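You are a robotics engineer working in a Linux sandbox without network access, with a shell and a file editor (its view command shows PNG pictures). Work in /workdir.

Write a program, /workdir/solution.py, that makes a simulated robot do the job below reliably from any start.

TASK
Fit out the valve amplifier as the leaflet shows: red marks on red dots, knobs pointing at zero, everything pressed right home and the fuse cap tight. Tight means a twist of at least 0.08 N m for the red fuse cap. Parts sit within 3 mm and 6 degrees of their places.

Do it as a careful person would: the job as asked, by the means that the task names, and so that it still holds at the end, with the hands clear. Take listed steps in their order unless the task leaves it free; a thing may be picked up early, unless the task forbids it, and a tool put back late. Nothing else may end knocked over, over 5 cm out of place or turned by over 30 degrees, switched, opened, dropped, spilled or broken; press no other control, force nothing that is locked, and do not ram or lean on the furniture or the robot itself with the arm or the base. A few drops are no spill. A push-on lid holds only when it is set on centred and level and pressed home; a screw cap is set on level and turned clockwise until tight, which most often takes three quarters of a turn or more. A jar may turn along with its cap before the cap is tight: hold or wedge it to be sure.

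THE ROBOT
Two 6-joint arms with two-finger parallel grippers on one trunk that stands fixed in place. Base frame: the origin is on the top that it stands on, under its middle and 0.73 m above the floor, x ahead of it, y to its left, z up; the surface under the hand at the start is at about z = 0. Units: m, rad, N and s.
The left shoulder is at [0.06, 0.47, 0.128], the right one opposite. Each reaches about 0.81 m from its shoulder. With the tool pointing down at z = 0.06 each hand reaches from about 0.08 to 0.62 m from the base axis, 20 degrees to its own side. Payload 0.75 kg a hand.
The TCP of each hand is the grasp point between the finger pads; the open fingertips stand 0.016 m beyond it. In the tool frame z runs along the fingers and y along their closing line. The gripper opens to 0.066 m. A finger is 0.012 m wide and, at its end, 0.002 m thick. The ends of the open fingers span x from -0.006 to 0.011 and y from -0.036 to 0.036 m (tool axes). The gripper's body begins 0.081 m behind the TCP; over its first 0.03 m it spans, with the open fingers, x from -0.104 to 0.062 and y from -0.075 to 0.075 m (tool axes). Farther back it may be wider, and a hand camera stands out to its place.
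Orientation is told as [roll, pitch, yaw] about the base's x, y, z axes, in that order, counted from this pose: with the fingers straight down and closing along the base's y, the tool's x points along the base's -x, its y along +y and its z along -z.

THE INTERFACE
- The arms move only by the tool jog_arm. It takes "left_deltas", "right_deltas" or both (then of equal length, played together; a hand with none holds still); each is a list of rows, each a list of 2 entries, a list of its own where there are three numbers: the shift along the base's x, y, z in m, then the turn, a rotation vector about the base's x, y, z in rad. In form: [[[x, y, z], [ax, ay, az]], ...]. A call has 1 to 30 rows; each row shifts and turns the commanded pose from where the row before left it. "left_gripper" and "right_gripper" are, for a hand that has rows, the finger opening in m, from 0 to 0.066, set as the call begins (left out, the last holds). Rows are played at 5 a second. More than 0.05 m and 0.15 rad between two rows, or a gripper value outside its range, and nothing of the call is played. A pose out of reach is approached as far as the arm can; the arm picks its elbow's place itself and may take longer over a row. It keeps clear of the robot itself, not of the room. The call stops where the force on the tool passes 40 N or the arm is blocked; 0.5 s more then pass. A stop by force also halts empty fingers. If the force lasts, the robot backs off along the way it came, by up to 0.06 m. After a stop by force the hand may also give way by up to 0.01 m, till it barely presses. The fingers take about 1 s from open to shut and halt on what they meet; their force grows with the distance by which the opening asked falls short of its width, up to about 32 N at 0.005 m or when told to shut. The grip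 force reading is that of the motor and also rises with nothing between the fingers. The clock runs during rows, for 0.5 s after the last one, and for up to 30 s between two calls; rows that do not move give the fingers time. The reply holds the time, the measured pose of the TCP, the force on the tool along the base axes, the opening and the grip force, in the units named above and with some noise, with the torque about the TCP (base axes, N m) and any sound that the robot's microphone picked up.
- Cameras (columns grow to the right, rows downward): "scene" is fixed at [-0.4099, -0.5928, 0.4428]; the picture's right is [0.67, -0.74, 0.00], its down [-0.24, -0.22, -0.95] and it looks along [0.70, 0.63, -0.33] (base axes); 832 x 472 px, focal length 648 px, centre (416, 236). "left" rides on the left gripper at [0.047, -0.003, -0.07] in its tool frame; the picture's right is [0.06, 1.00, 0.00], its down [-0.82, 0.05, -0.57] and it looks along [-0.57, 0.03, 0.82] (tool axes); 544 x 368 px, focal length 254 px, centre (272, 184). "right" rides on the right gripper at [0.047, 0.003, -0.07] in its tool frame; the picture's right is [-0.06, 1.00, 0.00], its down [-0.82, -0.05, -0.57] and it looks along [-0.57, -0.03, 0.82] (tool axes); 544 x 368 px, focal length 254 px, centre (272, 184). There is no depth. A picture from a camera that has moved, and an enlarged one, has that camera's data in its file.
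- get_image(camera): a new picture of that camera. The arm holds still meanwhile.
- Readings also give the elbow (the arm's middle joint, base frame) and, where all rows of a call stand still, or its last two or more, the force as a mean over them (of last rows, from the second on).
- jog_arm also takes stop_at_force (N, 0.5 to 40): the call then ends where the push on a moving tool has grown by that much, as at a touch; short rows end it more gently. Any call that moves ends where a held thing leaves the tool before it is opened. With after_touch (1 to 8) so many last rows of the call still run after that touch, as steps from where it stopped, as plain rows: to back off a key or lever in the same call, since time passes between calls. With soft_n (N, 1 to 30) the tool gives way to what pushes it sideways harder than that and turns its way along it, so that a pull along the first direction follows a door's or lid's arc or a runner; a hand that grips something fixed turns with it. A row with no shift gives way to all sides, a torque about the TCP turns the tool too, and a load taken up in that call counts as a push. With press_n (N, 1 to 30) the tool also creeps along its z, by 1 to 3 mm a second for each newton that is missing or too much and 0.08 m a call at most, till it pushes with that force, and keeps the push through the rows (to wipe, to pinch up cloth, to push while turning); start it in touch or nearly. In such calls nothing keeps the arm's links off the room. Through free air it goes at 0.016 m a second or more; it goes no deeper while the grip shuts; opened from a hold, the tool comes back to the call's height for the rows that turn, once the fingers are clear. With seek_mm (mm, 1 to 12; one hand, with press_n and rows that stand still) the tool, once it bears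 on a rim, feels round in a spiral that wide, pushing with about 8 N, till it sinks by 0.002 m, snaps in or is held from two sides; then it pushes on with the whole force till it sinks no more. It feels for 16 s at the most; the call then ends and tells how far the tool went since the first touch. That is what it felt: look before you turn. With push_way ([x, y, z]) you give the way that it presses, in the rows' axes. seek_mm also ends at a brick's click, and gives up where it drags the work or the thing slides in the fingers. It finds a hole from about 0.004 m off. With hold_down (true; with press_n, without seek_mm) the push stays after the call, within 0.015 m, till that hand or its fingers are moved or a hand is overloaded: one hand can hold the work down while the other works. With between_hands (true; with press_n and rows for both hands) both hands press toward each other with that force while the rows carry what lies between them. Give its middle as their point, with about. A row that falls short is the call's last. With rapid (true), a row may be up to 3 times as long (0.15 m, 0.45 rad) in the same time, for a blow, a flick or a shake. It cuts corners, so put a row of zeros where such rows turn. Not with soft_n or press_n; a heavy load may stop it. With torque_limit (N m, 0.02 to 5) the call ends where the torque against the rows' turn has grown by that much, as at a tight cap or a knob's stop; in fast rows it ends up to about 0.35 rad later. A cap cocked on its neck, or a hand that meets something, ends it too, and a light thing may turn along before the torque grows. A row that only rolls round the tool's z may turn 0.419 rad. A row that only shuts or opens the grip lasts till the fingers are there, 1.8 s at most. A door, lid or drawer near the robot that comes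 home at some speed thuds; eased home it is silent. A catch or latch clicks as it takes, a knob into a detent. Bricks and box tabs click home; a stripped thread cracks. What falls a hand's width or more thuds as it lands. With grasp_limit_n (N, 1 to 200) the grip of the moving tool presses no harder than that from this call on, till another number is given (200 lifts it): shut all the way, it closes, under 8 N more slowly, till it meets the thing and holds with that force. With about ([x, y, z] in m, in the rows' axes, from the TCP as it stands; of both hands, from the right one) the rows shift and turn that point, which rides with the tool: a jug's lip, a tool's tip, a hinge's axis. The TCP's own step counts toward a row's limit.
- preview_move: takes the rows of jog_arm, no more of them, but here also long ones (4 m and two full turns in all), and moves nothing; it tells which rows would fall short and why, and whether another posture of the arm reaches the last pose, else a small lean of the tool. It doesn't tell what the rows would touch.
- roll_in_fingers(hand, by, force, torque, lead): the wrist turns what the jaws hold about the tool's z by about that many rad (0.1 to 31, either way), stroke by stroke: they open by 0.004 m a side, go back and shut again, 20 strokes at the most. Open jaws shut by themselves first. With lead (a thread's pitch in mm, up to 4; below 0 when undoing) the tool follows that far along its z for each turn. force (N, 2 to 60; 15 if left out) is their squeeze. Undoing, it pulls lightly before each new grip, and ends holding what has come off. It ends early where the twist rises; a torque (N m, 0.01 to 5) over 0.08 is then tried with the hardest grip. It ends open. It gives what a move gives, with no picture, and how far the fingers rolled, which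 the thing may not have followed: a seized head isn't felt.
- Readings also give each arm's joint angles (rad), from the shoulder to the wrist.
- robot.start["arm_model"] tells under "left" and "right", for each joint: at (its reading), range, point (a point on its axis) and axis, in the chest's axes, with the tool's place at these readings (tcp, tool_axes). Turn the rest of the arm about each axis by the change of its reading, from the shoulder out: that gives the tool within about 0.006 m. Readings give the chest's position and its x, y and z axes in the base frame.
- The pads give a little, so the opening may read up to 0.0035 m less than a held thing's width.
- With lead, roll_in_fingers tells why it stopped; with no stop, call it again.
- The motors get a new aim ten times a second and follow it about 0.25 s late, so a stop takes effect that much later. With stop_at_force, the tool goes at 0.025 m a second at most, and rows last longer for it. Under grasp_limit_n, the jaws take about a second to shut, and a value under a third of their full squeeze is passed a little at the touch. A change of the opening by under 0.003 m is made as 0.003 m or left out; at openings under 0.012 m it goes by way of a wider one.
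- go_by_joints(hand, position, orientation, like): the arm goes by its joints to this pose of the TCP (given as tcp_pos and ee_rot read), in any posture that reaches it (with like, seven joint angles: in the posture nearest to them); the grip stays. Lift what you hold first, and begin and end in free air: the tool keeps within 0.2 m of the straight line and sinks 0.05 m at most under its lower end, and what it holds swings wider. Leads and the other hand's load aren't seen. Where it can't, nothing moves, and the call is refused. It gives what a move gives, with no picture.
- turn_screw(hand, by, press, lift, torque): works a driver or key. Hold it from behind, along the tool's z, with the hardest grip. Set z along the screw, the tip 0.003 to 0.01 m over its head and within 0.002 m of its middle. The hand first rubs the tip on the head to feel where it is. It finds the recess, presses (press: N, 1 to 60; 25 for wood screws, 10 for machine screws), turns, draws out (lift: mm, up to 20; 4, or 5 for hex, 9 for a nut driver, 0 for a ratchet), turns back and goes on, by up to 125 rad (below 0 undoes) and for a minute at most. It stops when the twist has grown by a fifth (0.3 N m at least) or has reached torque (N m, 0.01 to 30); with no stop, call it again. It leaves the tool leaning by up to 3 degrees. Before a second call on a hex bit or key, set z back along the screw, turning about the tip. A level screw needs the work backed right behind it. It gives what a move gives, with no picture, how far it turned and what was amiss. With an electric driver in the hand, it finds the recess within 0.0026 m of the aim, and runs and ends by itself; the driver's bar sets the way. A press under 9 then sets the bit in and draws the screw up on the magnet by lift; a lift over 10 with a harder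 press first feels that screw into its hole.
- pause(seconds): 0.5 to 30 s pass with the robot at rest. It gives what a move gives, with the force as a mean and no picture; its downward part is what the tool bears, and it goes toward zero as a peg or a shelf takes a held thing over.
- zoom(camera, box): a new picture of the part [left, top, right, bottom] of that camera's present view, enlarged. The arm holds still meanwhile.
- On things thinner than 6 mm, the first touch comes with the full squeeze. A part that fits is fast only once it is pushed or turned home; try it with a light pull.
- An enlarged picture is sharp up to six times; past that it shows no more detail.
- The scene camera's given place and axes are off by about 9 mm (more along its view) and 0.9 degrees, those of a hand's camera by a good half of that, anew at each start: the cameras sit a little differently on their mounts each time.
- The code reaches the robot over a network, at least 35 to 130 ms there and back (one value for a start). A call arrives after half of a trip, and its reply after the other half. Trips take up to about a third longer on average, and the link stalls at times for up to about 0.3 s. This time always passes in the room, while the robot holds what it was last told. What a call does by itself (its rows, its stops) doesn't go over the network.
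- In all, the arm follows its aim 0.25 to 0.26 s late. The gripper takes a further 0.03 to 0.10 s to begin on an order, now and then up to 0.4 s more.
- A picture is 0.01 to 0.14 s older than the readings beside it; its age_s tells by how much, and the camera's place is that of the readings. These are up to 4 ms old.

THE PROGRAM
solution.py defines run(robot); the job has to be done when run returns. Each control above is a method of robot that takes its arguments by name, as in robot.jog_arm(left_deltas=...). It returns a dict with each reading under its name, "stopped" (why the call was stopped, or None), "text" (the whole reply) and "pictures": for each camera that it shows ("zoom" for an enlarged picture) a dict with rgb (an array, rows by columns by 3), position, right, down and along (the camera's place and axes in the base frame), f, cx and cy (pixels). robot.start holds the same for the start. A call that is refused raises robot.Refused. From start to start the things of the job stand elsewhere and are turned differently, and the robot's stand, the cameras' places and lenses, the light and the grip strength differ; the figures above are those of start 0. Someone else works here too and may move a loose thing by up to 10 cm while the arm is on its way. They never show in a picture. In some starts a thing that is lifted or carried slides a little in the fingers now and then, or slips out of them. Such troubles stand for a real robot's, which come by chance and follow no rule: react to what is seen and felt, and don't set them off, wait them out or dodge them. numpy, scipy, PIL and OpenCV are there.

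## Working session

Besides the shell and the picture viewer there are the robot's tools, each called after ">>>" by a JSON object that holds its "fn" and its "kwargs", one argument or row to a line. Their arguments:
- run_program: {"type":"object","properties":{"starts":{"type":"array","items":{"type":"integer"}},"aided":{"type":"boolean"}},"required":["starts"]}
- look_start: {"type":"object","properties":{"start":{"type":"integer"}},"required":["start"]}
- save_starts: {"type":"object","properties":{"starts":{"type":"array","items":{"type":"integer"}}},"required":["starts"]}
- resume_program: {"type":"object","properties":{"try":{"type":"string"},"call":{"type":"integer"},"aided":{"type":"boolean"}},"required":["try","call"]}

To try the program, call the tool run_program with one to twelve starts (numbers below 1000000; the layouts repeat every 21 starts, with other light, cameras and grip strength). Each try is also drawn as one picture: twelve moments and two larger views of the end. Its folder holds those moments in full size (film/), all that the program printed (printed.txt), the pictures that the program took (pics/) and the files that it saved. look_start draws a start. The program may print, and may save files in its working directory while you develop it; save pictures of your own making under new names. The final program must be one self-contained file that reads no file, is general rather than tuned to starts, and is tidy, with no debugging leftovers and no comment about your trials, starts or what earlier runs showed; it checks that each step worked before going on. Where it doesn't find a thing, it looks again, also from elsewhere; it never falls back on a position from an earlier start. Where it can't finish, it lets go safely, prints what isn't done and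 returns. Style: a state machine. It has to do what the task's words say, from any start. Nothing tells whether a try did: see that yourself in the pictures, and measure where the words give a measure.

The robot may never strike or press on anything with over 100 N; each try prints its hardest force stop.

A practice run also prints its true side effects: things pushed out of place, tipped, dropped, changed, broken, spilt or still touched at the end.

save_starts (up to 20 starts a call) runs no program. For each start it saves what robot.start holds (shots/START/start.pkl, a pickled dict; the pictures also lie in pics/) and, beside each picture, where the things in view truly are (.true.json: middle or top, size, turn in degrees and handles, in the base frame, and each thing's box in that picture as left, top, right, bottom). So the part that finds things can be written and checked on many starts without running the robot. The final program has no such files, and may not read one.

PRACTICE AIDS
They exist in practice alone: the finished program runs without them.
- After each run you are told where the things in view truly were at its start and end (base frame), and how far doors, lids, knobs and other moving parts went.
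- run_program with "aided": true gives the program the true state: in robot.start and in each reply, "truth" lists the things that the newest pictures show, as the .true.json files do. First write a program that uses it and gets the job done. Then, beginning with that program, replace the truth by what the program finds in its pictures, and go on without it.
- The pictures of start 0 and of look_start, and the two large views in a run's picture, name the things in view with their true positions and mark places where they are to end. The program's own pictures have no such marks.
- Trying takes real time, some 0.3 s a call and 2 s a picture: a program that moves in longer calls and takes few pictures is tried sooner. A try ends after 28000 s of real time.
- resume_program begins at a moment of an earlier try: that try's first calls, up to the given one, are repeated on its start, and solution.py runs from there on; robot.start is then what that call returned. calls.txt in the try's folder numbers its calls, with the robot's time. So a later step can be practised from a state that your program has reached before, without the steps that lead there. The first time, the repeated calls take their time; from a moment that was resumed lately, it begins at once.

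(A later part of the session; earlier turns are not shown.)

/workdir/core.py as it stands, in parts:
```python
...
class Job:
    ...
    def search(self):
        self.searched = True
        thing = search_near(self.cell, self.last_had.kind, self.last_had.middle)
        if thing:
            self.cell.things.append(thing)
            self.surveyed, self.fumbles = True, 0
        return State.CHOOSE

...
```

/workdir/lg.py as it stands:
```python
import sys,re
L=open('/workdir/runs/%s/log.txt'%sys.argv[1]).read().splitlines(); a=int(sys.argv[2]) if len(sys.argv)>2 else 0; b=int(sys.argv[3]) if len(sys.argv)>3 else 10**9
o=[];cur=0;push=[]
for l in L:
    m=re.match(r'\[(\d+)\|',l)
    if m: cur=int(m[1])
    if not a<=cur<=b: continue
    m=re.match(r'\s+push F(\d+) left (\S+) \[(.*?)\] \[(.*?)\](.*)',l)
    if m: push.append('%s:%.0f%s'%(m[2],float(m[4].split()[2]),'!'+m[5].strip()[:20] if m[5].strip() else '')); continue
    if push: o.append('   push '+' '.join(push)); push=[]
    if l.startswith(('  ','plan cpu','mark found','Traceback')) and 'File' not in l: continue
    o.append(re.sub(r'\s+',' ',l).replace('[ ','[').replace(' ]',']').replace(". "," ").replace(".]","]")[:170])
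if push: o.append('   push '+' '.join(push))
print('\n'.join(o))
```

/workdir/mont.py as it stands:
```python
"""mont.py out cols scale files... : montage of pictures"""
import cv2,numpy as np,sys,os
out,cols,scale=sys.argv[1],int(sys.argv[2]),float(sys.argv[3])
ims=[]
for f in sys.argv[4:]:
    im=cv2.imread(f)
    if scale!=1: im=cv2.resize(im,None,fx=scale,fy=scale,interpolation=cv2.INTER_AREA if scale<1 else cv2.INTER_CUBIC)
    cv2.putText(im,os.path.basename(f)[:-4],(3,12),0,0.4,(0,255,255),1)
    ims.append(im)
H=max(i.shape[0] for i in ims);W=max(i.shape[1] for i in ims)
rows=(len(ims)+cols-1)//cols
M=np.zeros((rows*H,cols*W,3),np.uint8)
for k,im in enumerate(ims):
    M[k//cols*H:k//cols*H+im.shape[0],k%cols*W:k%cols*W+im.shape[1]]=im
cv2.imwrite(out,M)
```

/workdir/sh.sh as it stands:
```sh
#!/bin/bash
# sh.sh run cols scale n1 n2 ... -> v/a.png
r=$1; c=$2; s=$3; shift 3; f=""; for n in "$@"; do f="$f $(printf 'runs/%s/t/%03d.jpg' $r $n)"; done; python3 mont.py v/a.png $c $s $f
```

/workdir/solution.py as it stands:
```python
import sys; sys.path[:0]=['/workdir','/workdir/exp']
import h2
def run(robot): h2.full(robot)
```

```bash
cd /workdir && python3 st.py 040 | cut -c1-200 | tail -n +71 | head -24;  python3 lg.py 040_start106 495 600 | cut -c1-190 | head -60
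```

```text
   [995|1485] END cpu 195 rss 510
   done: svalv/L2 svalv/L2 lvalv capac/L2 fuse cap lknob/L2 sknob guard/L3
# 040_start119
   [322|530] !! stopped in row 3 (right hand): it sank and bears again, or is held from two sides; the commanded pose is now the measured one 
   [841|1278] !! stopped in row 7 (right hand): the held thing left the tool; the commanded pose is now the measured one 
   [841|1278] SETBACK TAKE Setback the right arm was held up: stopped in row 7 (right hand): the held thing left the tool; the commanded pose is now the 
   [908|1376] PRINT All parts are fitted.
   [911|1376] END cpu 182 rss 500
   done: svalv svalv/L2 lvalv/L2 capac/L2 fuse cap lknob/L2 sknob guard/L2
# 040_start120
   [500|798] SETBACK PRESS Setback the chassis is not where it was | press:3123 try_anew:2808 measure:2718 look:2697
   [526|869] SETBACK LOCATE Missing the capacitor has to be looked for | locate:3060 locate:2336
   [657|1144] SETBACK HAND_OVER Setback the capacitor has been passed on again and again | hand_over:3099 count_leg:3106
   [976|1590] SETBACK TAKE Setback the fingers did not close on the large knob | take:3082 take:2438 close_on:2431
   [980|1595] MOVED large cream knob [0.29, 0.155, 0.01] -84.0 0 -> [0.203, 0.203, 0.01] -102.0 0
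   [986|1602] SETBACK LOCATE Missing the large knob has to be looked for | locate:3060 locate:2336
   [1214|1950] PRINT All parts are fitted.
   [1217|1950] END cpu 331 rss 496
    FINAL small knob TRUE [-0 0 0] yaw 4 tilt 0
   done: svalv svalv/L2 lvalv/L2 capac/L6 fuse cap lknob/L2 sknob guard/L2
[495|795] closed 32.5 gap 58 F 32.8 miss [-0.2 -0.2 -1.5 -0.3 -0 0.2]
[497|798] held [101] capacitor 0.71 d [-0.4 -0.1 0.4 -0.3 0.2 -0] (slid 0.71 kept 0.71)
[497|798] == CARRY capacitor cpu 149
[497|798] place costs=[inf 0.7 inf]
[497|798] == BRING capacitor cpu 150
[500|804] held [102] capacitor 0.60 d [-0.2 -0.5 0.3 -0.3 -0.2 0] (slid 0.60 kept 0.60)
[505|812] glimpse shift=[0.1 -1.2 0.4]
[508|814] glimpse shift=[-0.7 0.9 -0.4]
[508|814] measure [103, 104] capacitor 0.65 d [0.2 -0.1 0.3 0 -0.7 1.4] marks [0, 16] ERR [1.5 1 23.1 -0.4 -0 1] TRUE [1 3 39] yaw 0 tilt 0
[509|815] == ALIGN capacitor cpu 150
[516|826] glimpse shift=[-0.4 0.2 -0.1]
[516|826] measure [105, 106] capacitor 0.60 d [-0.2 0.3 0 0.3 0.1 -0.5] marks [0, 13] ERR [-0.6 0.2 3.3 0.1 0.1 -0.7] TRUE [-1 1 20] yaw -1 tilt 1
[516|826] == PRESS capacitor cpu 151
   push 21.6:0 18.8:0 18.8:5 18.6:5 18.5:3 18.5:8 18.3:15
[525|852] SEEK moved [2.3 -1.3 -2.2] [-2.5 -1.1 -1]
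   push 6.1:10 6.0:4 6.0:-0
[529|856] == RELEASE capacitor cpu 151
[531|860] == CHECK capacitor cpu 151
[533|860] glimpse shift=[0.5 -0.1 0]
[533|860] inspect [107] capacitor 0.19 d [-0.6 -0.3 7.5 -0.9 -0.2 1.9] marks [0, 11] ERR [-0.2 0.3 7.7 -0.9 -0.2 1.9] TRUE [-2 6 16] yaw 3 tilt 0
[533|860] SETBACK CHECK Setback the capacitor does not show in its place | check:3152
[533|860] == RECOVER capacitor cpu 151
[533|860] == FIND_CHASSIS capacitor cpu 151
[540|871] chassis left 26 [401.6 64.4 -0.9 -0 -0.1 -90.2] ([0.405, 0.061, 0.048], -91.0)
[540|871] == CHOOSE capacitor cpu 152
[542|874] == CHECK capacitor cpu 152
[544|874] inspect [108, 109] capacitor 0.26 d [-1.6 4.2 13.5 -0.4 0.3 1.7] marks [19, 21] ERR [-1.6 4.2 13.4 -0.5 0.3 1.7] TRUE [-2 6 16] yaw 3 tilt 0
[544|874] == PRESS_HOME capacitor cpu 152
   push 22.4:5 22.2:8 22.1:4 22.0:9 21.9:10 21.8:16 21.7:19 21.5:17 21.5:26 21.3:22 21.2:27 21.2:27
[562|894] !! stopped in row 2 (left hand): the force on the tool passed its limit at 40 N (the readings are from after the stop); the commanded pose is now the measured o
   push 22.4:-2!stopped in row 2 (le
[566|903] == CHECK capacitor cpu 153
[568|903] inspect [110, 111] capacitor 0.36 d [-0.7 3.9 13.4 -0.7 -1.3 2] marks [8, 23] ERR [-0.7 3.9 12.6 -0.8 -1.3 2] TRUE [-2 6 16] yaw 3 tilt 0
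[568|903] == PRESS_HOME capacitor cpu 153
   push 21.6:7 21.4:4 21.3:11 21.2:7 21.0:10 20.8:14 20.8:19 20.6:18 20.6:26 20.4:22 20.2:26 20.3:35
[594|940] == CHECK capacitor cpu 154
[596|940] inspect [112, 113] capacitor 0.35 d [-1.5 4.3 14.7 -0.3 -0.4 2.3] marks [8, 22] ERR [-1.5 4.3 13 -0.4 -0.4 2.3] TRUE [-2 6 16] yaw 3 tilt 0
[596|940] PRINT Not done: the capacitor stands 13 mm proud.
[596|940] DONE capacitor legs 2 snapped False presses 2 tries 0 TRUE [-2 6 16] yaw 3 tilt 0
[596|940] == CHOOSE fuse cpu 154
[596|940] == LOCATE fuse cpu 154
```

```bash
cd /workdir && python3 lg.py 040_start120 478 545 | grep -v "==" | cut -c1-190 | head -30;  python3 lg.py 040_start120 1020 1125 | grep -v "==" | cut -c1-190 | tail -12; grep -h "SETBACK" runs/0[234]*/log.txt | grep -c "" ; for f in runs/0[234]*/log.txt; do awk -v f=$f '/ == /{k=$4" "$5} /SETBACK.*(left the tool|slipped out)/{print f, $3, k}' $f; done | cut -c6-70 | sort | awk '{print $2,$3,$4}' | sort | uniq -c
```

```text
[478|762] glimpse shift=[0.2 0 0.1]
[478|762] measure [99, 100] capacitor 0.63 d [0.1 0.1 -0 0.2 -0.1 -0.2] marks [0, 11] ERR [0 0.9 4.7 0.3 -0 3.9] TRUE [-0 1 21] yaw 8 tilt 0
   push 23.1:1 18.3:0 17.9:8 18.0:11 18.1:10 18.2:10 18.1:16
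[487|788] SEEK moved [2.5 -0 -1.7] [0.4 -1.4 -0.9]
   push 6.8:3 6.9:6 6.9:1 6.6:-0 5.1:0 4.6:-0 1.9:1 -0.2:0
[498|798] held [101] capacitor 0.60 d [-3.6 -0.9 1.5 -1.3 5.9 5.7] (slid 0.60 kept 0.42)
[500|798] SETBACK PRESS Setback the chassis is not where it was | press:3123 try_anew:2808 measure:2718 look:2697
[508|813] chassis left 27 [372.4 -71.8 -0.1 -0.1 -0.1 1] ([0.368, -0.073, 0.048], 0.0)
[508|813] place costs=[inf inf inf]
[513|853] held [102] capacitor 0.55 d [0.1 0.2 0 0.3 -0 -0] (slid 0.55 kept 0.55)
[514|856] above rest [-0.8 -0.2 9 -0.1 0.2 -0.2]
   push 15.5:0 13.7:1 12.0:2 10.4:1 9.3:4 9.2:8
[526|869] locate [103] capacitor 0.16 d [2.5 -2.3 2.2 75.8 41.3 51] 
[526|869] SETBACK LOCATE Missing the capacitor has to be looked for | locate:3060 locate:2336
[530|873] chassis right 29 [373.5 -69.3 -0.6 -0 0.1 0.8] ([0.368, -0.073, 0.048], 0.0)
[533|876] search [104] capacitor 0.73 d [0 -0.3 0 -0.1 -0 0] 
[538|889] locate [105] valve block 0.73 d [-0.2 1.2 -0.3 -0 1 -0] 
[543|898] locate [106] capacitor 0.64 d [-1 12.4 -2.5 4.6 0 0.1] 
[543|898] mark [107] capacitor 0.69 d [0 0.2 -0 0.1 0.1 -61.4] mark 0.00 0
[1089|1749] closed 20.7 gap 46 F 32.6 miss [0.4 0.4 2.1 -0 -0.1 -0.2]
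[1091|1752] held [210] small knob 0.59 d [0.5 -1.2 -0.8 -0.3 0 -0.3] (slid 0.60 kept 0.59)
[1091|1752] place costs=[inf 0.4 inf]
[1095|1762] held [211] small knob 0.55 d [-0.1 0 -0.2 0 0 -0.1] (slid 0.61 kept 0.55)
[1102|1768] measure [212, 213] small knob 0.60 d [0.2 -0.5 7.9 -1.4 4.3 -3.2] marks [8, 14] ERR [0.3 -1.1 49.8 -1.2 4.4 -3.6] TRUE [-0 -1 40] yaw 1 tilt 0
[1110|1780] measure [214, 215] small knob 0.59 d [-0.7 0.1 -5 -0.7 2.4 1.1] marks [9, 11] ERR [-0.9 3.6 13.8 -0.2 1.9 1.4] TRUE [-0 4 10] yaw 5 tilt 1
[1117|1791] measure [216, 217] small knob 0.63 d [0.3 -0.1 3.3 0.5 -0.9 -0.8] marks [9, 12] ERR [-0.1 -0.8 9.4 0 -0.4 -0.7] TRUE [-0 -1 2] yaw 4 tilt 3
   push 11.5:6 10.7:10
[1120|1795] !! snap
   push 10.0:13!snap
[1125|1800] inspect [218, 219] small knob 0.59 d [-0.2 -0.1 -0.3 -0.6 0.4 3.2] marks [16, 12] ERR [-0.1 -0.1 0 -0.6 0.5 3.2] TRUE [-0 0 0] yaw 4 tilt 0
[1125|1800] DONE small knob legs 1 snapped True presses 0 tries 0 TRUE [-0 0 0] yaw 4 tilt 0
545
      1 FIND_CHASSIS capacitor cpu
      2 SET_DOWN capacitor cpu
      1 SET_DOWN guard cpu
      7 TAKE capacitor cpu
      2 TAKE guard cpu
      2 TAKE large valve
      2 TAKE small valve
```

```bash
cd /workdir && python3 lg.py 040_start120 430 478 | grep -v "==" | cut -c1-190 | tail -18; ./sh.sh 040_start120 3 0.9 211 212 213 214 215 217 99 100 101
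```

```text
[432|691] measure [86, 87] capacitor 0.61 d [-0.1 0.1 0.2 0 -0.2 3.6] marks [0, 7] ERR [-8 9.2 0.8 0.3 1.5 2] TRUE [-7 9 17] yaw 6 tilt 1
[439|702] glimpse shift=[0.1 0.3 0]
[439|702] measure [88, 89] capacitor 0.63 d [-0.2 -0 -0 0 0.3 -1.6] marks [0, 11] ERR [-0.8 -0.6 3.5 -0.2 0.5 -1.5] TRUE [-0 -1 20] yaw 4 tilt 0
[443|706] glimpse shift=[-0.3 -0.2 -0.1]
[443|706] measure [90, 91] capacitor 0.61 d [-0 -0 0 0.1 -0.1 0.2] marks [0, 11] ERR [0.6 -0.2 4.5 0.3 -0.2 0.4] TRUE [1 -0 21] yaw 6 tilt 0
   push 23.3:1 19.1:0 18.7:6 18.7:5 18.7:8 17.5:7 17.5:14
[452|732] SEEK moved [-0.5 -0.2 -3.9] [1.5 -1.3 -3.1]
[454|732] glimpse shift=[-0.2 -0.5 -0]
[454|732] measure [92, 93] capacitor 0.62 d [-1.7 -0.1 1.1 -0.3 2.2 0.6] marks [0, 9] ERR [-0.5 0.4 -3.1 1.4 0.8 -3] TRUE [-0 -1 13] yaw 2 tilt 1
   push 7.2:-0 7.2:0 7.2:0 7.1:-1 -0.0:-1
[462|740] held [94] capacitor 0.67 d [2.3 0.3 -0.2 0.4 -2.7 -0] (slid 0.68 kept 0.67)
[464|740] glimpse shift=[0.1 0.8 -0.1]
[464|740] measure [95, 96] capacitor 0.61 d [0.1 0.1 0.4 0.2 -0.8 -0.3] marks [0, 9] ERR [-11.6 4.3 5.2 1.2 -1.4 -0.8] TRUE [-12 3 21] yaw 4 tilt 2
[471|752] glimpse shift=[-0.1 -0.2 -0]
[471|752] measure [97, 98] capacitor 0.63 d [-0.2 0.1 0 0.3 0.2 1.1] marks [0, 11] ERR [-0.5 1 4.1 0.4 0.4 4.9] TRUE [-0 1 20] yaw 9 tilt 0
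[478|762] glimpse shift=[0.2 0 0.1]
[478|762] measure [99, 100] capacitor 0.63 d [0.1 0.1 -0 0.2 -0.1 -0.2] marks [0, 11] ERR [0 0.9 4.7 0.3 -0 3.9] TRUE [-0 1 21] yaw 8 tilt 0
   push 23.1:1 18.3:0 17.9:8 18.0:11 18.1:10 18.2:10 18.1:16
```

View /workdir/v/a.png

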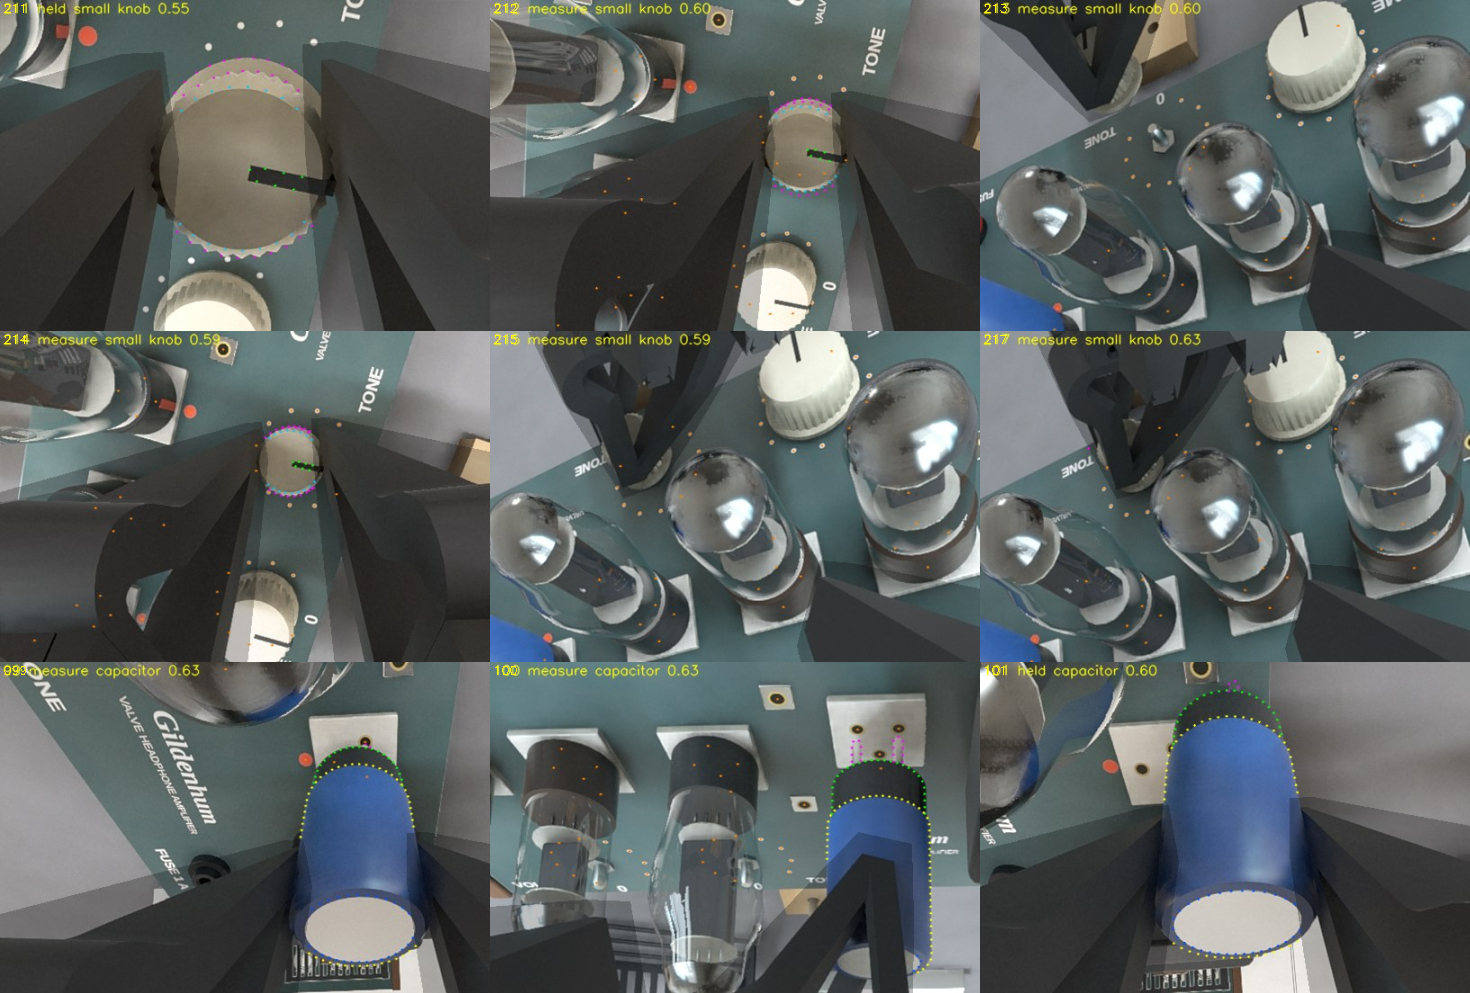

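```bash
cd /workdir && cat > exp/pr.py <<'E'
import glob,re,collections,sys,numpy as np
np.set_printoptions(precision=1,suppress=True)
H=collections.defaultdict(list); O=collections.defaultdict(list)
DEP={'small valve':16,'large valve':16,'capacitor':16,'guard':11}
for f in sorted(glob.glob('/workdir/runs/%s_start*/log.txt'%sys.argv[1])):
    L=open(f).read().split('\n'); last=None
    for i,l in enumerate(L):
        m=re.search(r'measure \[(.*?)\] (\D+?) (\d\.\d\d) d .*marks \[(.*?)\] ERR \[(.*?)\] TRUE \[(.*?)\] yaw (\S+) tilt (\S+)',l)
        if m:
            e=np.array(m[5].split(),float); t=np.array(m[6].split(),float); k=m[2]
            last=(k,e,t,float(m[7]),m[1],m[4]); H[k].append((e[2]+DEP.get(k,0)-t[2],(e[5]-float(m[7])+90)%180-90,f.split('/')[3],m[1]))
        if '== PRESS ' in l and last:
            rest=[]
            for x in L[i+1:]:
                if ' == ' in x: nxt=x.split('== ')[1].split()[0]; break
                rest.append(x)
            O[last[0]].append((any('SEEK' in x for x in rest),nxt,last,f.split('/')[3]))
for k,L in H.items():
    z=np.array([x[0] for x in L]); y=np.array([x[1] for x in L])
    print(k,len(L),'dz',np.percentile(z,[0,5,50,95,100]),'dyaw',np.percentile(y,[0,5,50,95,100]),[(x[2][9:],x[3],round(x[0])) for x in L if abs(x[0])>3][:8])
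for k,L in O.items():
    print(k,'direct',sum(not s and n=='RELEASE' for s,n,*_ in L),'seek ok',sum(s and n=='RELEASE' for s,n,*_ in L),'failed',sum(n!='RELEASE' for s,n,*_ in L))
    if len(sys.argv)>2:
        for s,n,last,r in L:
            if s or n!='RELEASE': print('     ',r,n,last[4],'marks',last[5],last[1],last[2],last[3])
E
python3 exp/pr.py 040 v | cut -c1-260
```

```text
small valve 61 dz [-1.  -0.9 -0.1  0.9 46.4] dyaw [-4.3 -3.  -0.4  1.1  1.7] [('107', '41, 42', 46)]
large valve 30 dz [-0.9 -0.9 -0.6 -0.1  0. ] dyaw [-4.5 -3.5 -1.   0.3  0.3] []
capacitor 52 dz [-0.9 -0.8 -0.2  0.4  0.8] dyaw [-5.6 -5.2  0.   3.8  4.4] []
fuse 25 dz [-0.4 -0.2  0.2  0.9  1. ] dyaw [-83.1 -77.   16.1  79.6  81.2] []
fuse cap 28 dz [-1.3 -1.2 -0.2  2.5  2.8] dyaw [-83.9 -83.4  10.6  84.6  85.1] []
large knob 28 dz [-0.4 -0.2  0.3  1.   4. ] dyaw [-1.6 -1.4 -0.1  1.1  1.2] [('107', '157, 158', 4)]
small knob 25 dz [-0.5 -0.4  0.3  6.7  9.8] dyaw [-4.7 -4.4  0.2  1.8  2. ] [('120', '212, 213', 10), ('120', '214, 215', 4), ('120', '216, 217', 7)]
guard 44 dz [-2.5 -2.2  0.2  1.7  2.7] dyaw [-0.8 -0.7  0.   0.7  1.3] []
small valve direct 22 seek ok 2 failed 0
      040_start106 RELEASE 70, 71 marks 11, 27 [-0.6 -0.3  3.6  0.1  0.1 -0.5] [-0.  0. 20.] 3.0
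      040_start107 RELEASE 21, 22 marks 0, 31 [-0.1 -0.3  3.9 -0.4  0.5  0.8] [-0.  0. 20.] 2.0
large valve direct 11 seek ok 1 failed 0
      040_start119 RELEASE 61, 62 marks 20, 16 [0.1 0.1 3.1 0.  0.2 0.2] [-0. -0. 20.] 4.0
capacitor direct 8 seek ok 4 failed 3
      040_start106 RELEASE 105, 106 marks 0, 13 [-0.6  0.2  3.3  0.1  0.1 -0.7] [-1.  1. 20.] -1.0
      040_start112 RELEASE 86, 87 marks 6, 18 [ 0.  -0.2  3.1 -0.   0.1  0.6] [-0.  1. 19.] 2.0
      040_start114 RELEASE 82, 83 marks 0, 20 [ 0.3 -0.   2.3  0.2  0.  -1.2] [-1. -1. 18.] -2.0
      040_start118 RELEASE 89, 90 marks 9, 18 [-0.7 -0.3  4.1  0.3  0.3 -0.6] [-1. -0. 21.] -4.0
      040_start120 ALIGN 83, 84 marks 0, 11 [ 0.5  0.3  4.   0.1 -0.  -0.3] [ 1. -0. 20.] 5.0
      040_start120 ALIGN 90, 91 marks 0, 11 [ 0.6 -0.2  4.5  0.3 -0.2  0.4] [ 1. -0. 21.] 6.0
      040_start120 RECOVER 99, 100 marks 0, 11 [ 0.   0.9  4.7  0.3 -0.   3.9] [-0.  1. 21.] 8.0
fuse direct 12 seek ok 0 failed 0
fuse cap direct 10 seek ok 2 failed 0
      040_start106 RELEASE 154, 155 marks 3, 18 [ 0.3  0.2 10.6  0.1 -0.  -0.1] [1. 3. 9.] 133.0
      040_start118 RELEASE 125, 126 marks 5, 18 [-0.1  0.1 11.1  0.2  0.2 -0.2] [1. 2. 9.] 13.0
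large knob direct 12 seek ok 0 failed 0
small knob direct 12 seek ok 0 failed 0
guard direct 12 seek ok 0 failed 0
```

```bash
cd /workdir; ls; wc -l src/*.py; cp bak/solution_040.py solution.py
```

```text
__pycache__
bak
build.py
core.py
dev_full.py
exp
lg.py
mont.py
pic.py
pics
runs
sh.sh
shots
solution.py
src
st.py
start0
v
    40 src/00_head.py
     2 src/01_trace.py
   122 src/10_geometry.py
    59 src/20_kinematics.py
   311 src/30_arm.py
   171 src/40_space.py
    98 src/50_view.py
   170 src/52_chassis.py
   106 src/54_shapes.py
   161 src/56_fitting.py
   228 src/58_things.py
    60 src/60_looking.py
   114 src/62_examining.py
   150 src/64_finding.py
   199 src/70_cell.py
   255 src/74_planning.py
   294 src/80_handling.py
   254 src/84_inserting.py
    99 src/86_screwing.py
   284 src/90_job.py
  3177 total
```

```bash
cd /workdir; cat src/00_head.py src/30_arm.py
```

```text
"""Fits out the valve amplifier: valves, capacitor, fuse, fuse cap, knobs and guard.

Units are m, rad, N and s unless a name or a comment says otherwise. A pose is a 4 x 4 matrix.
"""
import copy
import itertools
from contextlib import suppress
from dataclasses import dataclass, field, replace
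from enum import Enum, auto
from functools import cache, cached_property, partial

import cv2
import numpy as np
from scipy.optimize import least_squares, linear_sum_assignment
from scipy.spatial import ConvexHull
from scipy.spatial.distance import cdist
from scipy.spatial.transform import Rotation

MM = 0.001
DEG = np.pi / 180
UP = np.array([0.0, 0.0, 1.0])


class Setback(Exception):
    """A step did not work; the message says how that showed."""


class NoWay(Setback):
    """An arm has not moved, since there is no free way to its goal."""


class Slid(Setback):
    """A part is still held, but in another way than was planned for."""


class Missing(Setback):
    """It is not known where a thing is, or what is round it."""

    def __init__(self, kind, how="has to be looked for"):
        super().__init__(f"the {kind.name} {how}")
# ------------------------------------------------------------------------------------------------
# One arm with its gripper and camera. The joints are soft and stick, so every move leads the
# motors' aim by the sag and the friction, and exact moves are corrected on the readings.
# ------------------------------------------------------------------------------------------------

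WIDE_OPEN, EMPTY_GAP = 0.066, 0.7 * MM
STAND_OFF = 0.06
STICKING = np.array([4.0, 9.0, 7.5, 3.0, 3.5, 5.0]) * 1e-3
COMPLIANCE = np.array([6.5, 5.0, 5.0, 8.0, 10.0, 60.0]) * 1e-3
SAG_PER_LEVER = np.array([[0, 25, 0, 0, 0, 0], [0, 32, 37, 0, 0, 0], [0, 0, 0, 88, 60, 0]]) * 1e-3
ROW_SHIFT, ROW_TURN, ROWS_PER_CALL = 0.046, 0.138, 30
IDLE_FORCE, BEARING_FORCE, MOST_FORCE = 4.0, 17.0, 34.0
STILL_ROW = [[0.0, 0.0, 0.0], [0.0, 0.0, 0.0]]


def camera_pose(picture):
    left, _, right = np.linalg.svd(np.array([picture[key] for key in ("right", "down", "along")]).T)
    pose = shift(picture["position"])
    pose[:3, :3] = left @ right
    return pose


class Link:
    """The robot's controls, with the newest readings and the count of parts heard to snap home."""

    def __init__(self, robot):
        self.robot = robot
        self.readings = robot.start
        self.snaps = 0

    def call(self, control, **arguments):
        try:
            reply = getattr(self.robot, control)(**arguments)
        except self.robot.Refused as refusal:
            raise Setback(f"{control} was refused: {refusal}") from refusal
        if "left_tcp_pos" in reply:
            self.readings = reply
        self.snaps += ("snap" in str(reply.get("heard"))) - ("pop" in str(reply.get("heard")))
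        return reply


class Arm:
    def __init__(self, link, name):
        self.link, self.name, self.side = link, name, SIDES[name]
        self.offsets = np.zeros(6)
        self.lead = np.zeros(6)
        self.gap = WIDE_OPEN
        self.held = self.grip = None
        self.refused = []
        picture = link.robot.start["pictures"][name]
        self.mount = self.given_mount = inverse(self.read_pose()) @ camera_pose(picture)
        self.size = np.array(picture["rgb"].shape[1::-1])
        self.focal = picture["f"]

    # Readings

    def reading(self, key):
        return np.array(self.link.readings[f"{self.name}_{key}"], float)

    def read_pose(self):
        pose = shift(self.reading("tcp_pos"))
        pose[:3, :3] = Rotation.from_euler("xyz", self.reading("ee_rot")).as_matrix()
        return pose @ turn("y", np.pi)

    def read_joints(self):
        """The motors' angles; the tool's pose gives them with more digits than their own reading."""
        rough = self.reading("joint angles")[[0, 1, 3, 4, 5, 6]] * [-self.side, 1, 1, -self.side, 1, -self.side]
        fine = solve_joints(self.side, self.read_pose(), 1 if rough[4] >= 0 else -1)
        return fine if np.all(np.abs(fine - rough) < 0.01) else rough

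    @property
    def joints(self):
        return self.read_joints() + self.offsets

    @property
    def tool(self):
        return tool_pose(self.side, self.joints)

    @property
    def opening(self):
        return float(self.reading("opening"))

    # What it holds

    def carried(self):
        """The held thing, with its pose brought up to date."""
        self.held.pose = self.tool @ inverse(self.grip.pose)
        return self.held

    @property
    def load(self):
        """The held thing as balls in the tool's frame, with some room for it to swing."""
        if self.held is None:
            return None
        centres, radii = placed_balls(inverse(self.grip.pose), self.held.kind.balls)
        return np.column_stack([centres, radii + 0.1 * length(centres)])

    def has_lost_hold(self):
        return bool(self.held) and (self.grip.lost or self.opening < max(self.grip.width - 0.012, EMPTY_GAP))

    # Reach

    def solve(self, tools, margin=0.0):
        """The joints for tool pose(s), NaN where out of reach or within the margin of a limit."""
        joints = solve_joints(self.side, tools)
        return np.where(self.leeway(joints)[..., None] >= margin, joints, np.nan)

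    def leeway(self, joints):
        """How far the joints are from their limits and from postures that the robot has refused.

        An elbow that is nearly straight gains little reach by turning, so its leeway counts less.
        A refused posture is not chosen again, but the arm can still leave it.
        """
        motors = joints - self.offsets
        return np.min([np.minimum((motors - JOINT_LOW) * [1, 1, 0.3, 1, 1, 1], JOINT_HIGH - motors).min(-1),
                       *(np.maximum(length(joints - posture) - 0.15, -0.01) for posture in self.refused)], 0)

    def within_range(self, joints):
        return np.clip(joints, JOINT_LOW + self.offsets + [0.1, 0.1, 0.25, 0.1, 0.1, 0.1], JOINT_HIGH + self.offsets - 0.1)

    # Motion

    def sag(self, joints):
        frames = link_poses(self.side, joints)
        masses = place(frames[2]), place(frames[3]), place(frames[5], UP * HAND / 2)
        return -sum(per_lever * jacobian(self.side, joints, point)[..., 2, :]
                    for per_lever, point in zip(SAG_PER_LEVER, masses))

    def aim_for(self, joints, lead):
        return tool_pose(self.side, joints - self.offsets - self.sag(joints) + lead)

    def leads_for(self, path):
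        """By how much the aim has to lead the joints along a path, against their friction."""
        leads = [self.lead]
        for step in np.diff(path, axis=0):
            leads.append(np.clip(leads[-1] + 4 * step, -STICKING, STICKING))
        return np.array(leads)

    def plan_rows(self, path, pace):
        """Rows that run through the joint path, easing in and out, and the aim's lead at their end."""
        path = np.vstack([self.joints, path])
        steps = np.maximum(1, np.ceil(np.abs(np.diff(path, axis=0)).max(1) / 0.02)).astype(int)
        dense = np.vstack([np.linspace(a, b, n, endpoint=False) for a, b, n in zip(path, path[1:], steps)]
                          + [path[-1]])
        leads = self.leads_for(dense)
        aims = self.aim_for(dense, leads)
        effort = np.maximum(length(np.diff(place(aims), axis=0)) / ROW_SHIFT,
                            length(rotation_vector(aims[1:] @ inverse(aims[:-1]))) / ROW_TURN)
        effort = np.maximum(effort, np.abs(np.diff(dense, axis=0)).max(1) / 0.25)
        progress = np.concatenate([[0], np.cumsum(effort + 1e-9)])
        speeds = np.ones(int(progress[-1] / pace + 2.0))
        speeds[[0, -1]] = 0.5
        marks = np.concatenate([[0], np.cumsum(speeds)]) * progress[-1] / speeds.sum()
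        table = np.hstack([dense, leads])
        samples = np.array([np.interp(marks, progress, column) for column in table.T]).T
        return self.rows_through(self.aim_for(samples[:, :6], samples[:, 6:])), leads[-1]

    @staticmethod
    def rows_through(aims):
        shifts = np.diff(place(aims), axis=0)
        turns = rotation_vector(aims[1:] @ inverse(aims[:-1]))
        return [[a.tolist(), b.tolist()] for a, b in zip(shifts, turns)]

    def jog(self, rows, gap=None, **options):
        if gap is not None:
            self.gap = float(np.clip(gap, 0, WIDE_OPEN))
            options[f"{self.name}_gripper"] = self.gap
        reply = self.link.call("jog_arm", **{f"{self.name}_deltas": rows}, **options)
        if self.held and "left the tool" in str(reply["stopped"]):
            self.grip.lost = True
        return reply

    def can_follow(self, path):
        """Whether the robot's own check lets the whole path through."""
        rows, _ = self.plan_rows(path, 1.0)
        merged = []
        for chunk in np.array_split(np.array(rows), min(len(rows), ROWS_PER_CALL)):
            swing = np.eye(4)
            for vector in chunk[:, 1]:
                swing = motion([0, 0, 0, *vector]) @ swing
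            merged.append([chunk[:, 0].sum(0).tolist(), rotation_vector(swing).tolist()])
        reply = self.link.call("preview_move", **{f"{self.name}_deltas": merged})
        return "fall short" not in reply["text"]

    def play(self, rows, gap=None):
        """Plays rows in free air; a stop or a row that falls short is a setback."""
        for first in range(0, len(rows), ROWS_PER_CALL):
            reply = self.jog(rows[first:first + ROWS_PER_CALL], gap)
            if reply["stopped"] or "out of reach" in reply["text"]:
                self.lead = np.zeros(6)
                self.refused += [] if reply["stopped"] else [self.joints]
                raise Setback(f"the {self.name} arm was held up: {reply['stopped'] or 'out of reach'}")

    def follow(self, path, pace=1.0, gap=None):
        rows, self.lead = self.plan_rows(path, pace)
        self.play(rows, gap)

    def reach(self, tools):
        """The joints for tool pose(s) that have to be in reach."""
        joints = self.solve(tools, margin=-0.012)
        if not np.isfinite(joints).all():
            raise Setback(f"the {self.name} arm cannot reach that far")
        return joints

    def line(self, tool, pace=0.25, gap=None):
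        """Takes the tool along a straight line."""
        self.follow(self.reach(between(self.tool, tool, 8)[1:]), pace, gap)

    def back_off(self, way, distance=STAND_OFF):
        """Takes the tool that way, as far as is in reach."""
        joints = self.solve(shift(np.linspace(0, distance, 9)[1:, None] * way) @ self.tool, margin=-0.012)
        path = list(itertools.takewhile(lambda posture: np.isfinite(posture[0]), joints))
        if path:
            self.follow(path, 0.2)

    def rates(self, joints, way):
        """How fast the joints turn (rad/m) while the tool goes that way."""
        return np.linalg.solve(jacobian(self.side, joints, place(tool_pose(self.side, joints))), [*way, 0, 0, 0])

    def lead_along(self, joints, way):
        """The lead that keeps the joints going while the tool goes that way."""
        return STICKING * np.clip(self.rates(joints, way) / 0.3, -1, 1)

    def settle(self, target, onward, points=((0, 0, 0),), tolerance=0.7 * MM, tries=4):
        """Brings points of the tool's frame to where the target pose puts them.

        Each try backs off a little and comes in again the way that the tool is to go on, so the
        joints stick alike each time and the error that was read can be taken off. A tool that bears
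        on something stays where it is.
        """
        goal = self.reach(target)
        sweep = np.outer([-2, -2, -0.8, 0.1, 0.7, 1, 1], np.where(self.rates(goal, onward) < 0, -STICKING, STICKING))
        for _ in range(tries):
            misses = moved(self.tool, points) - moved(target, points)
            if length(misses - 0.6 * np.outer(misses @ onward, onward)).max() < tolerance:
                break
            if -self.reading("wrist_force") @ onward > BEARING_FORCE:
                return self.relax(onward)
            start, aims = self.aim_for(self.joints, self.lead), self.aim_for(goal, sweep)
            self.lead = sweep[-1]
            self.play(self.rows_through(np.concatenate([between(start, aims[0], 3)[:-1], aims])))

    def push(self, way, distance, point, limit):
        """Takes the tool straight along the way; the point, in its frame, is where it may meet something.

        Where it is held up, the aim is led by as much as the soft joints give under a force along
        the way alone, till something snaps home or the force has grown by limit(distance left).
        Returns the distance left.
        """
        target, left = shift(way * distance) @ self.tool, distance
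        aim, force, felt, snaps = self.aim_for(self.joints, self.lead), 0.0, [], self.link.snaps
        while left > 0.6 * MM:
            pose = shift(-way * max(left - 2.5 * MM, 0)) @ target
            goal = self.reach(pose)
            torques = jacobian(self.side, goal, place(pose, point))[:3].T @ way * force
            aim, last = self.aim_for(goal, self.lead_along(goal, way) + COMPLIANCE * torques), aim
            reply = self.jog(self.rows_through(between(last, aim, 3)))
            left, before = (place(target, point) - place(self.tool, point)) @ way, left
            felt.append(-self.reading("wrist_force") @ way)
            trace("push", arm=self, force=force, left=left, miss=numbers(inverse(shift(place(target, point))) @ self.tool @ inverse(target) @ shift(place(target, point))), reply=reply)
            if reply["stopped"]:
                self.lead = np.zeros(6)
                return left
            if before - left < MM:
                most = min(min(*felt[:2], IDLE_FORCE) + limit(left), MOST_FORCE)
                if self.link.snaps > snaps or felt[-1] > most or force > limit(left) + 6:
                    break
                force += 2.5
            elif before - left > 4 * MM:
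                force = max(force - 2.5, 0.0)
        self.lead = solve_joints(self.side, aim) - self.read_joints() + self.sag(self.joints)
        self.relax(way)
        return left

    def relax(self, way):
        """Takes the force off after a push."""
        lead = self.lead_along(self.joints, way) / 2
        self.jog(self.rows_through(between(self.aim_for(self.joints, self.lead), self.aim_for(self.joints, lead), 4)))
        self.lead = lead

    def seek(self, way, reach_mm):
        """Feels round, pushing along the way, till what the hand holds sinks into its hole; returns how far it sank."""
        trace("seek", arm=self, before=True)
        before = place(self.tool)
        self.jog([STILL_ROW] * 3, press_n=10, seek_mm=reach_mm, push_way=way.tolist())
        trace("seek", arm=self, before=False)
        self.lead = np.zeros(6)
        return (place(self.tool) - before) @ way

    def set_gap(self, gap, **options):
        return self.jog([STILL_ROW] * 4, gap, **options)

    # Camera

    def look(self, points=None, margin=0.0):
        """A picture, enlarged round the points if there are any."""
        if points is None:
            return View(self.link.call("get_image", camera=self.name)["pictures"][self.name], self)
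        local = moved(inverse(self.tool @ self.mount), points)
        depth = np.maximum(local[:, 2:], 0.02)
        pixels = self.size / 2 + self.focal * local[:, :2] / depth
        room = self.focal * margin / depth
        low = np.clip((pixels - room).min(0), 0, self.size)
        high = np.clip((pixels + room).max(0), 0, self.size)
        share = np.clip(((high - low) / self.size).max(), 1 / 5, 1)
        if share > 0.9:
            return self.look()
        half = self.size * share / 2
        middle = np.clip((low + high) / 2, half, self.size - half)
        box = np.round([*(middle - half), *(middle + half)]).astype(int).tolist()
        return View(self.link.call("zoom", camera=self.name, box=box)["pictures"]["zoom"], self)
```

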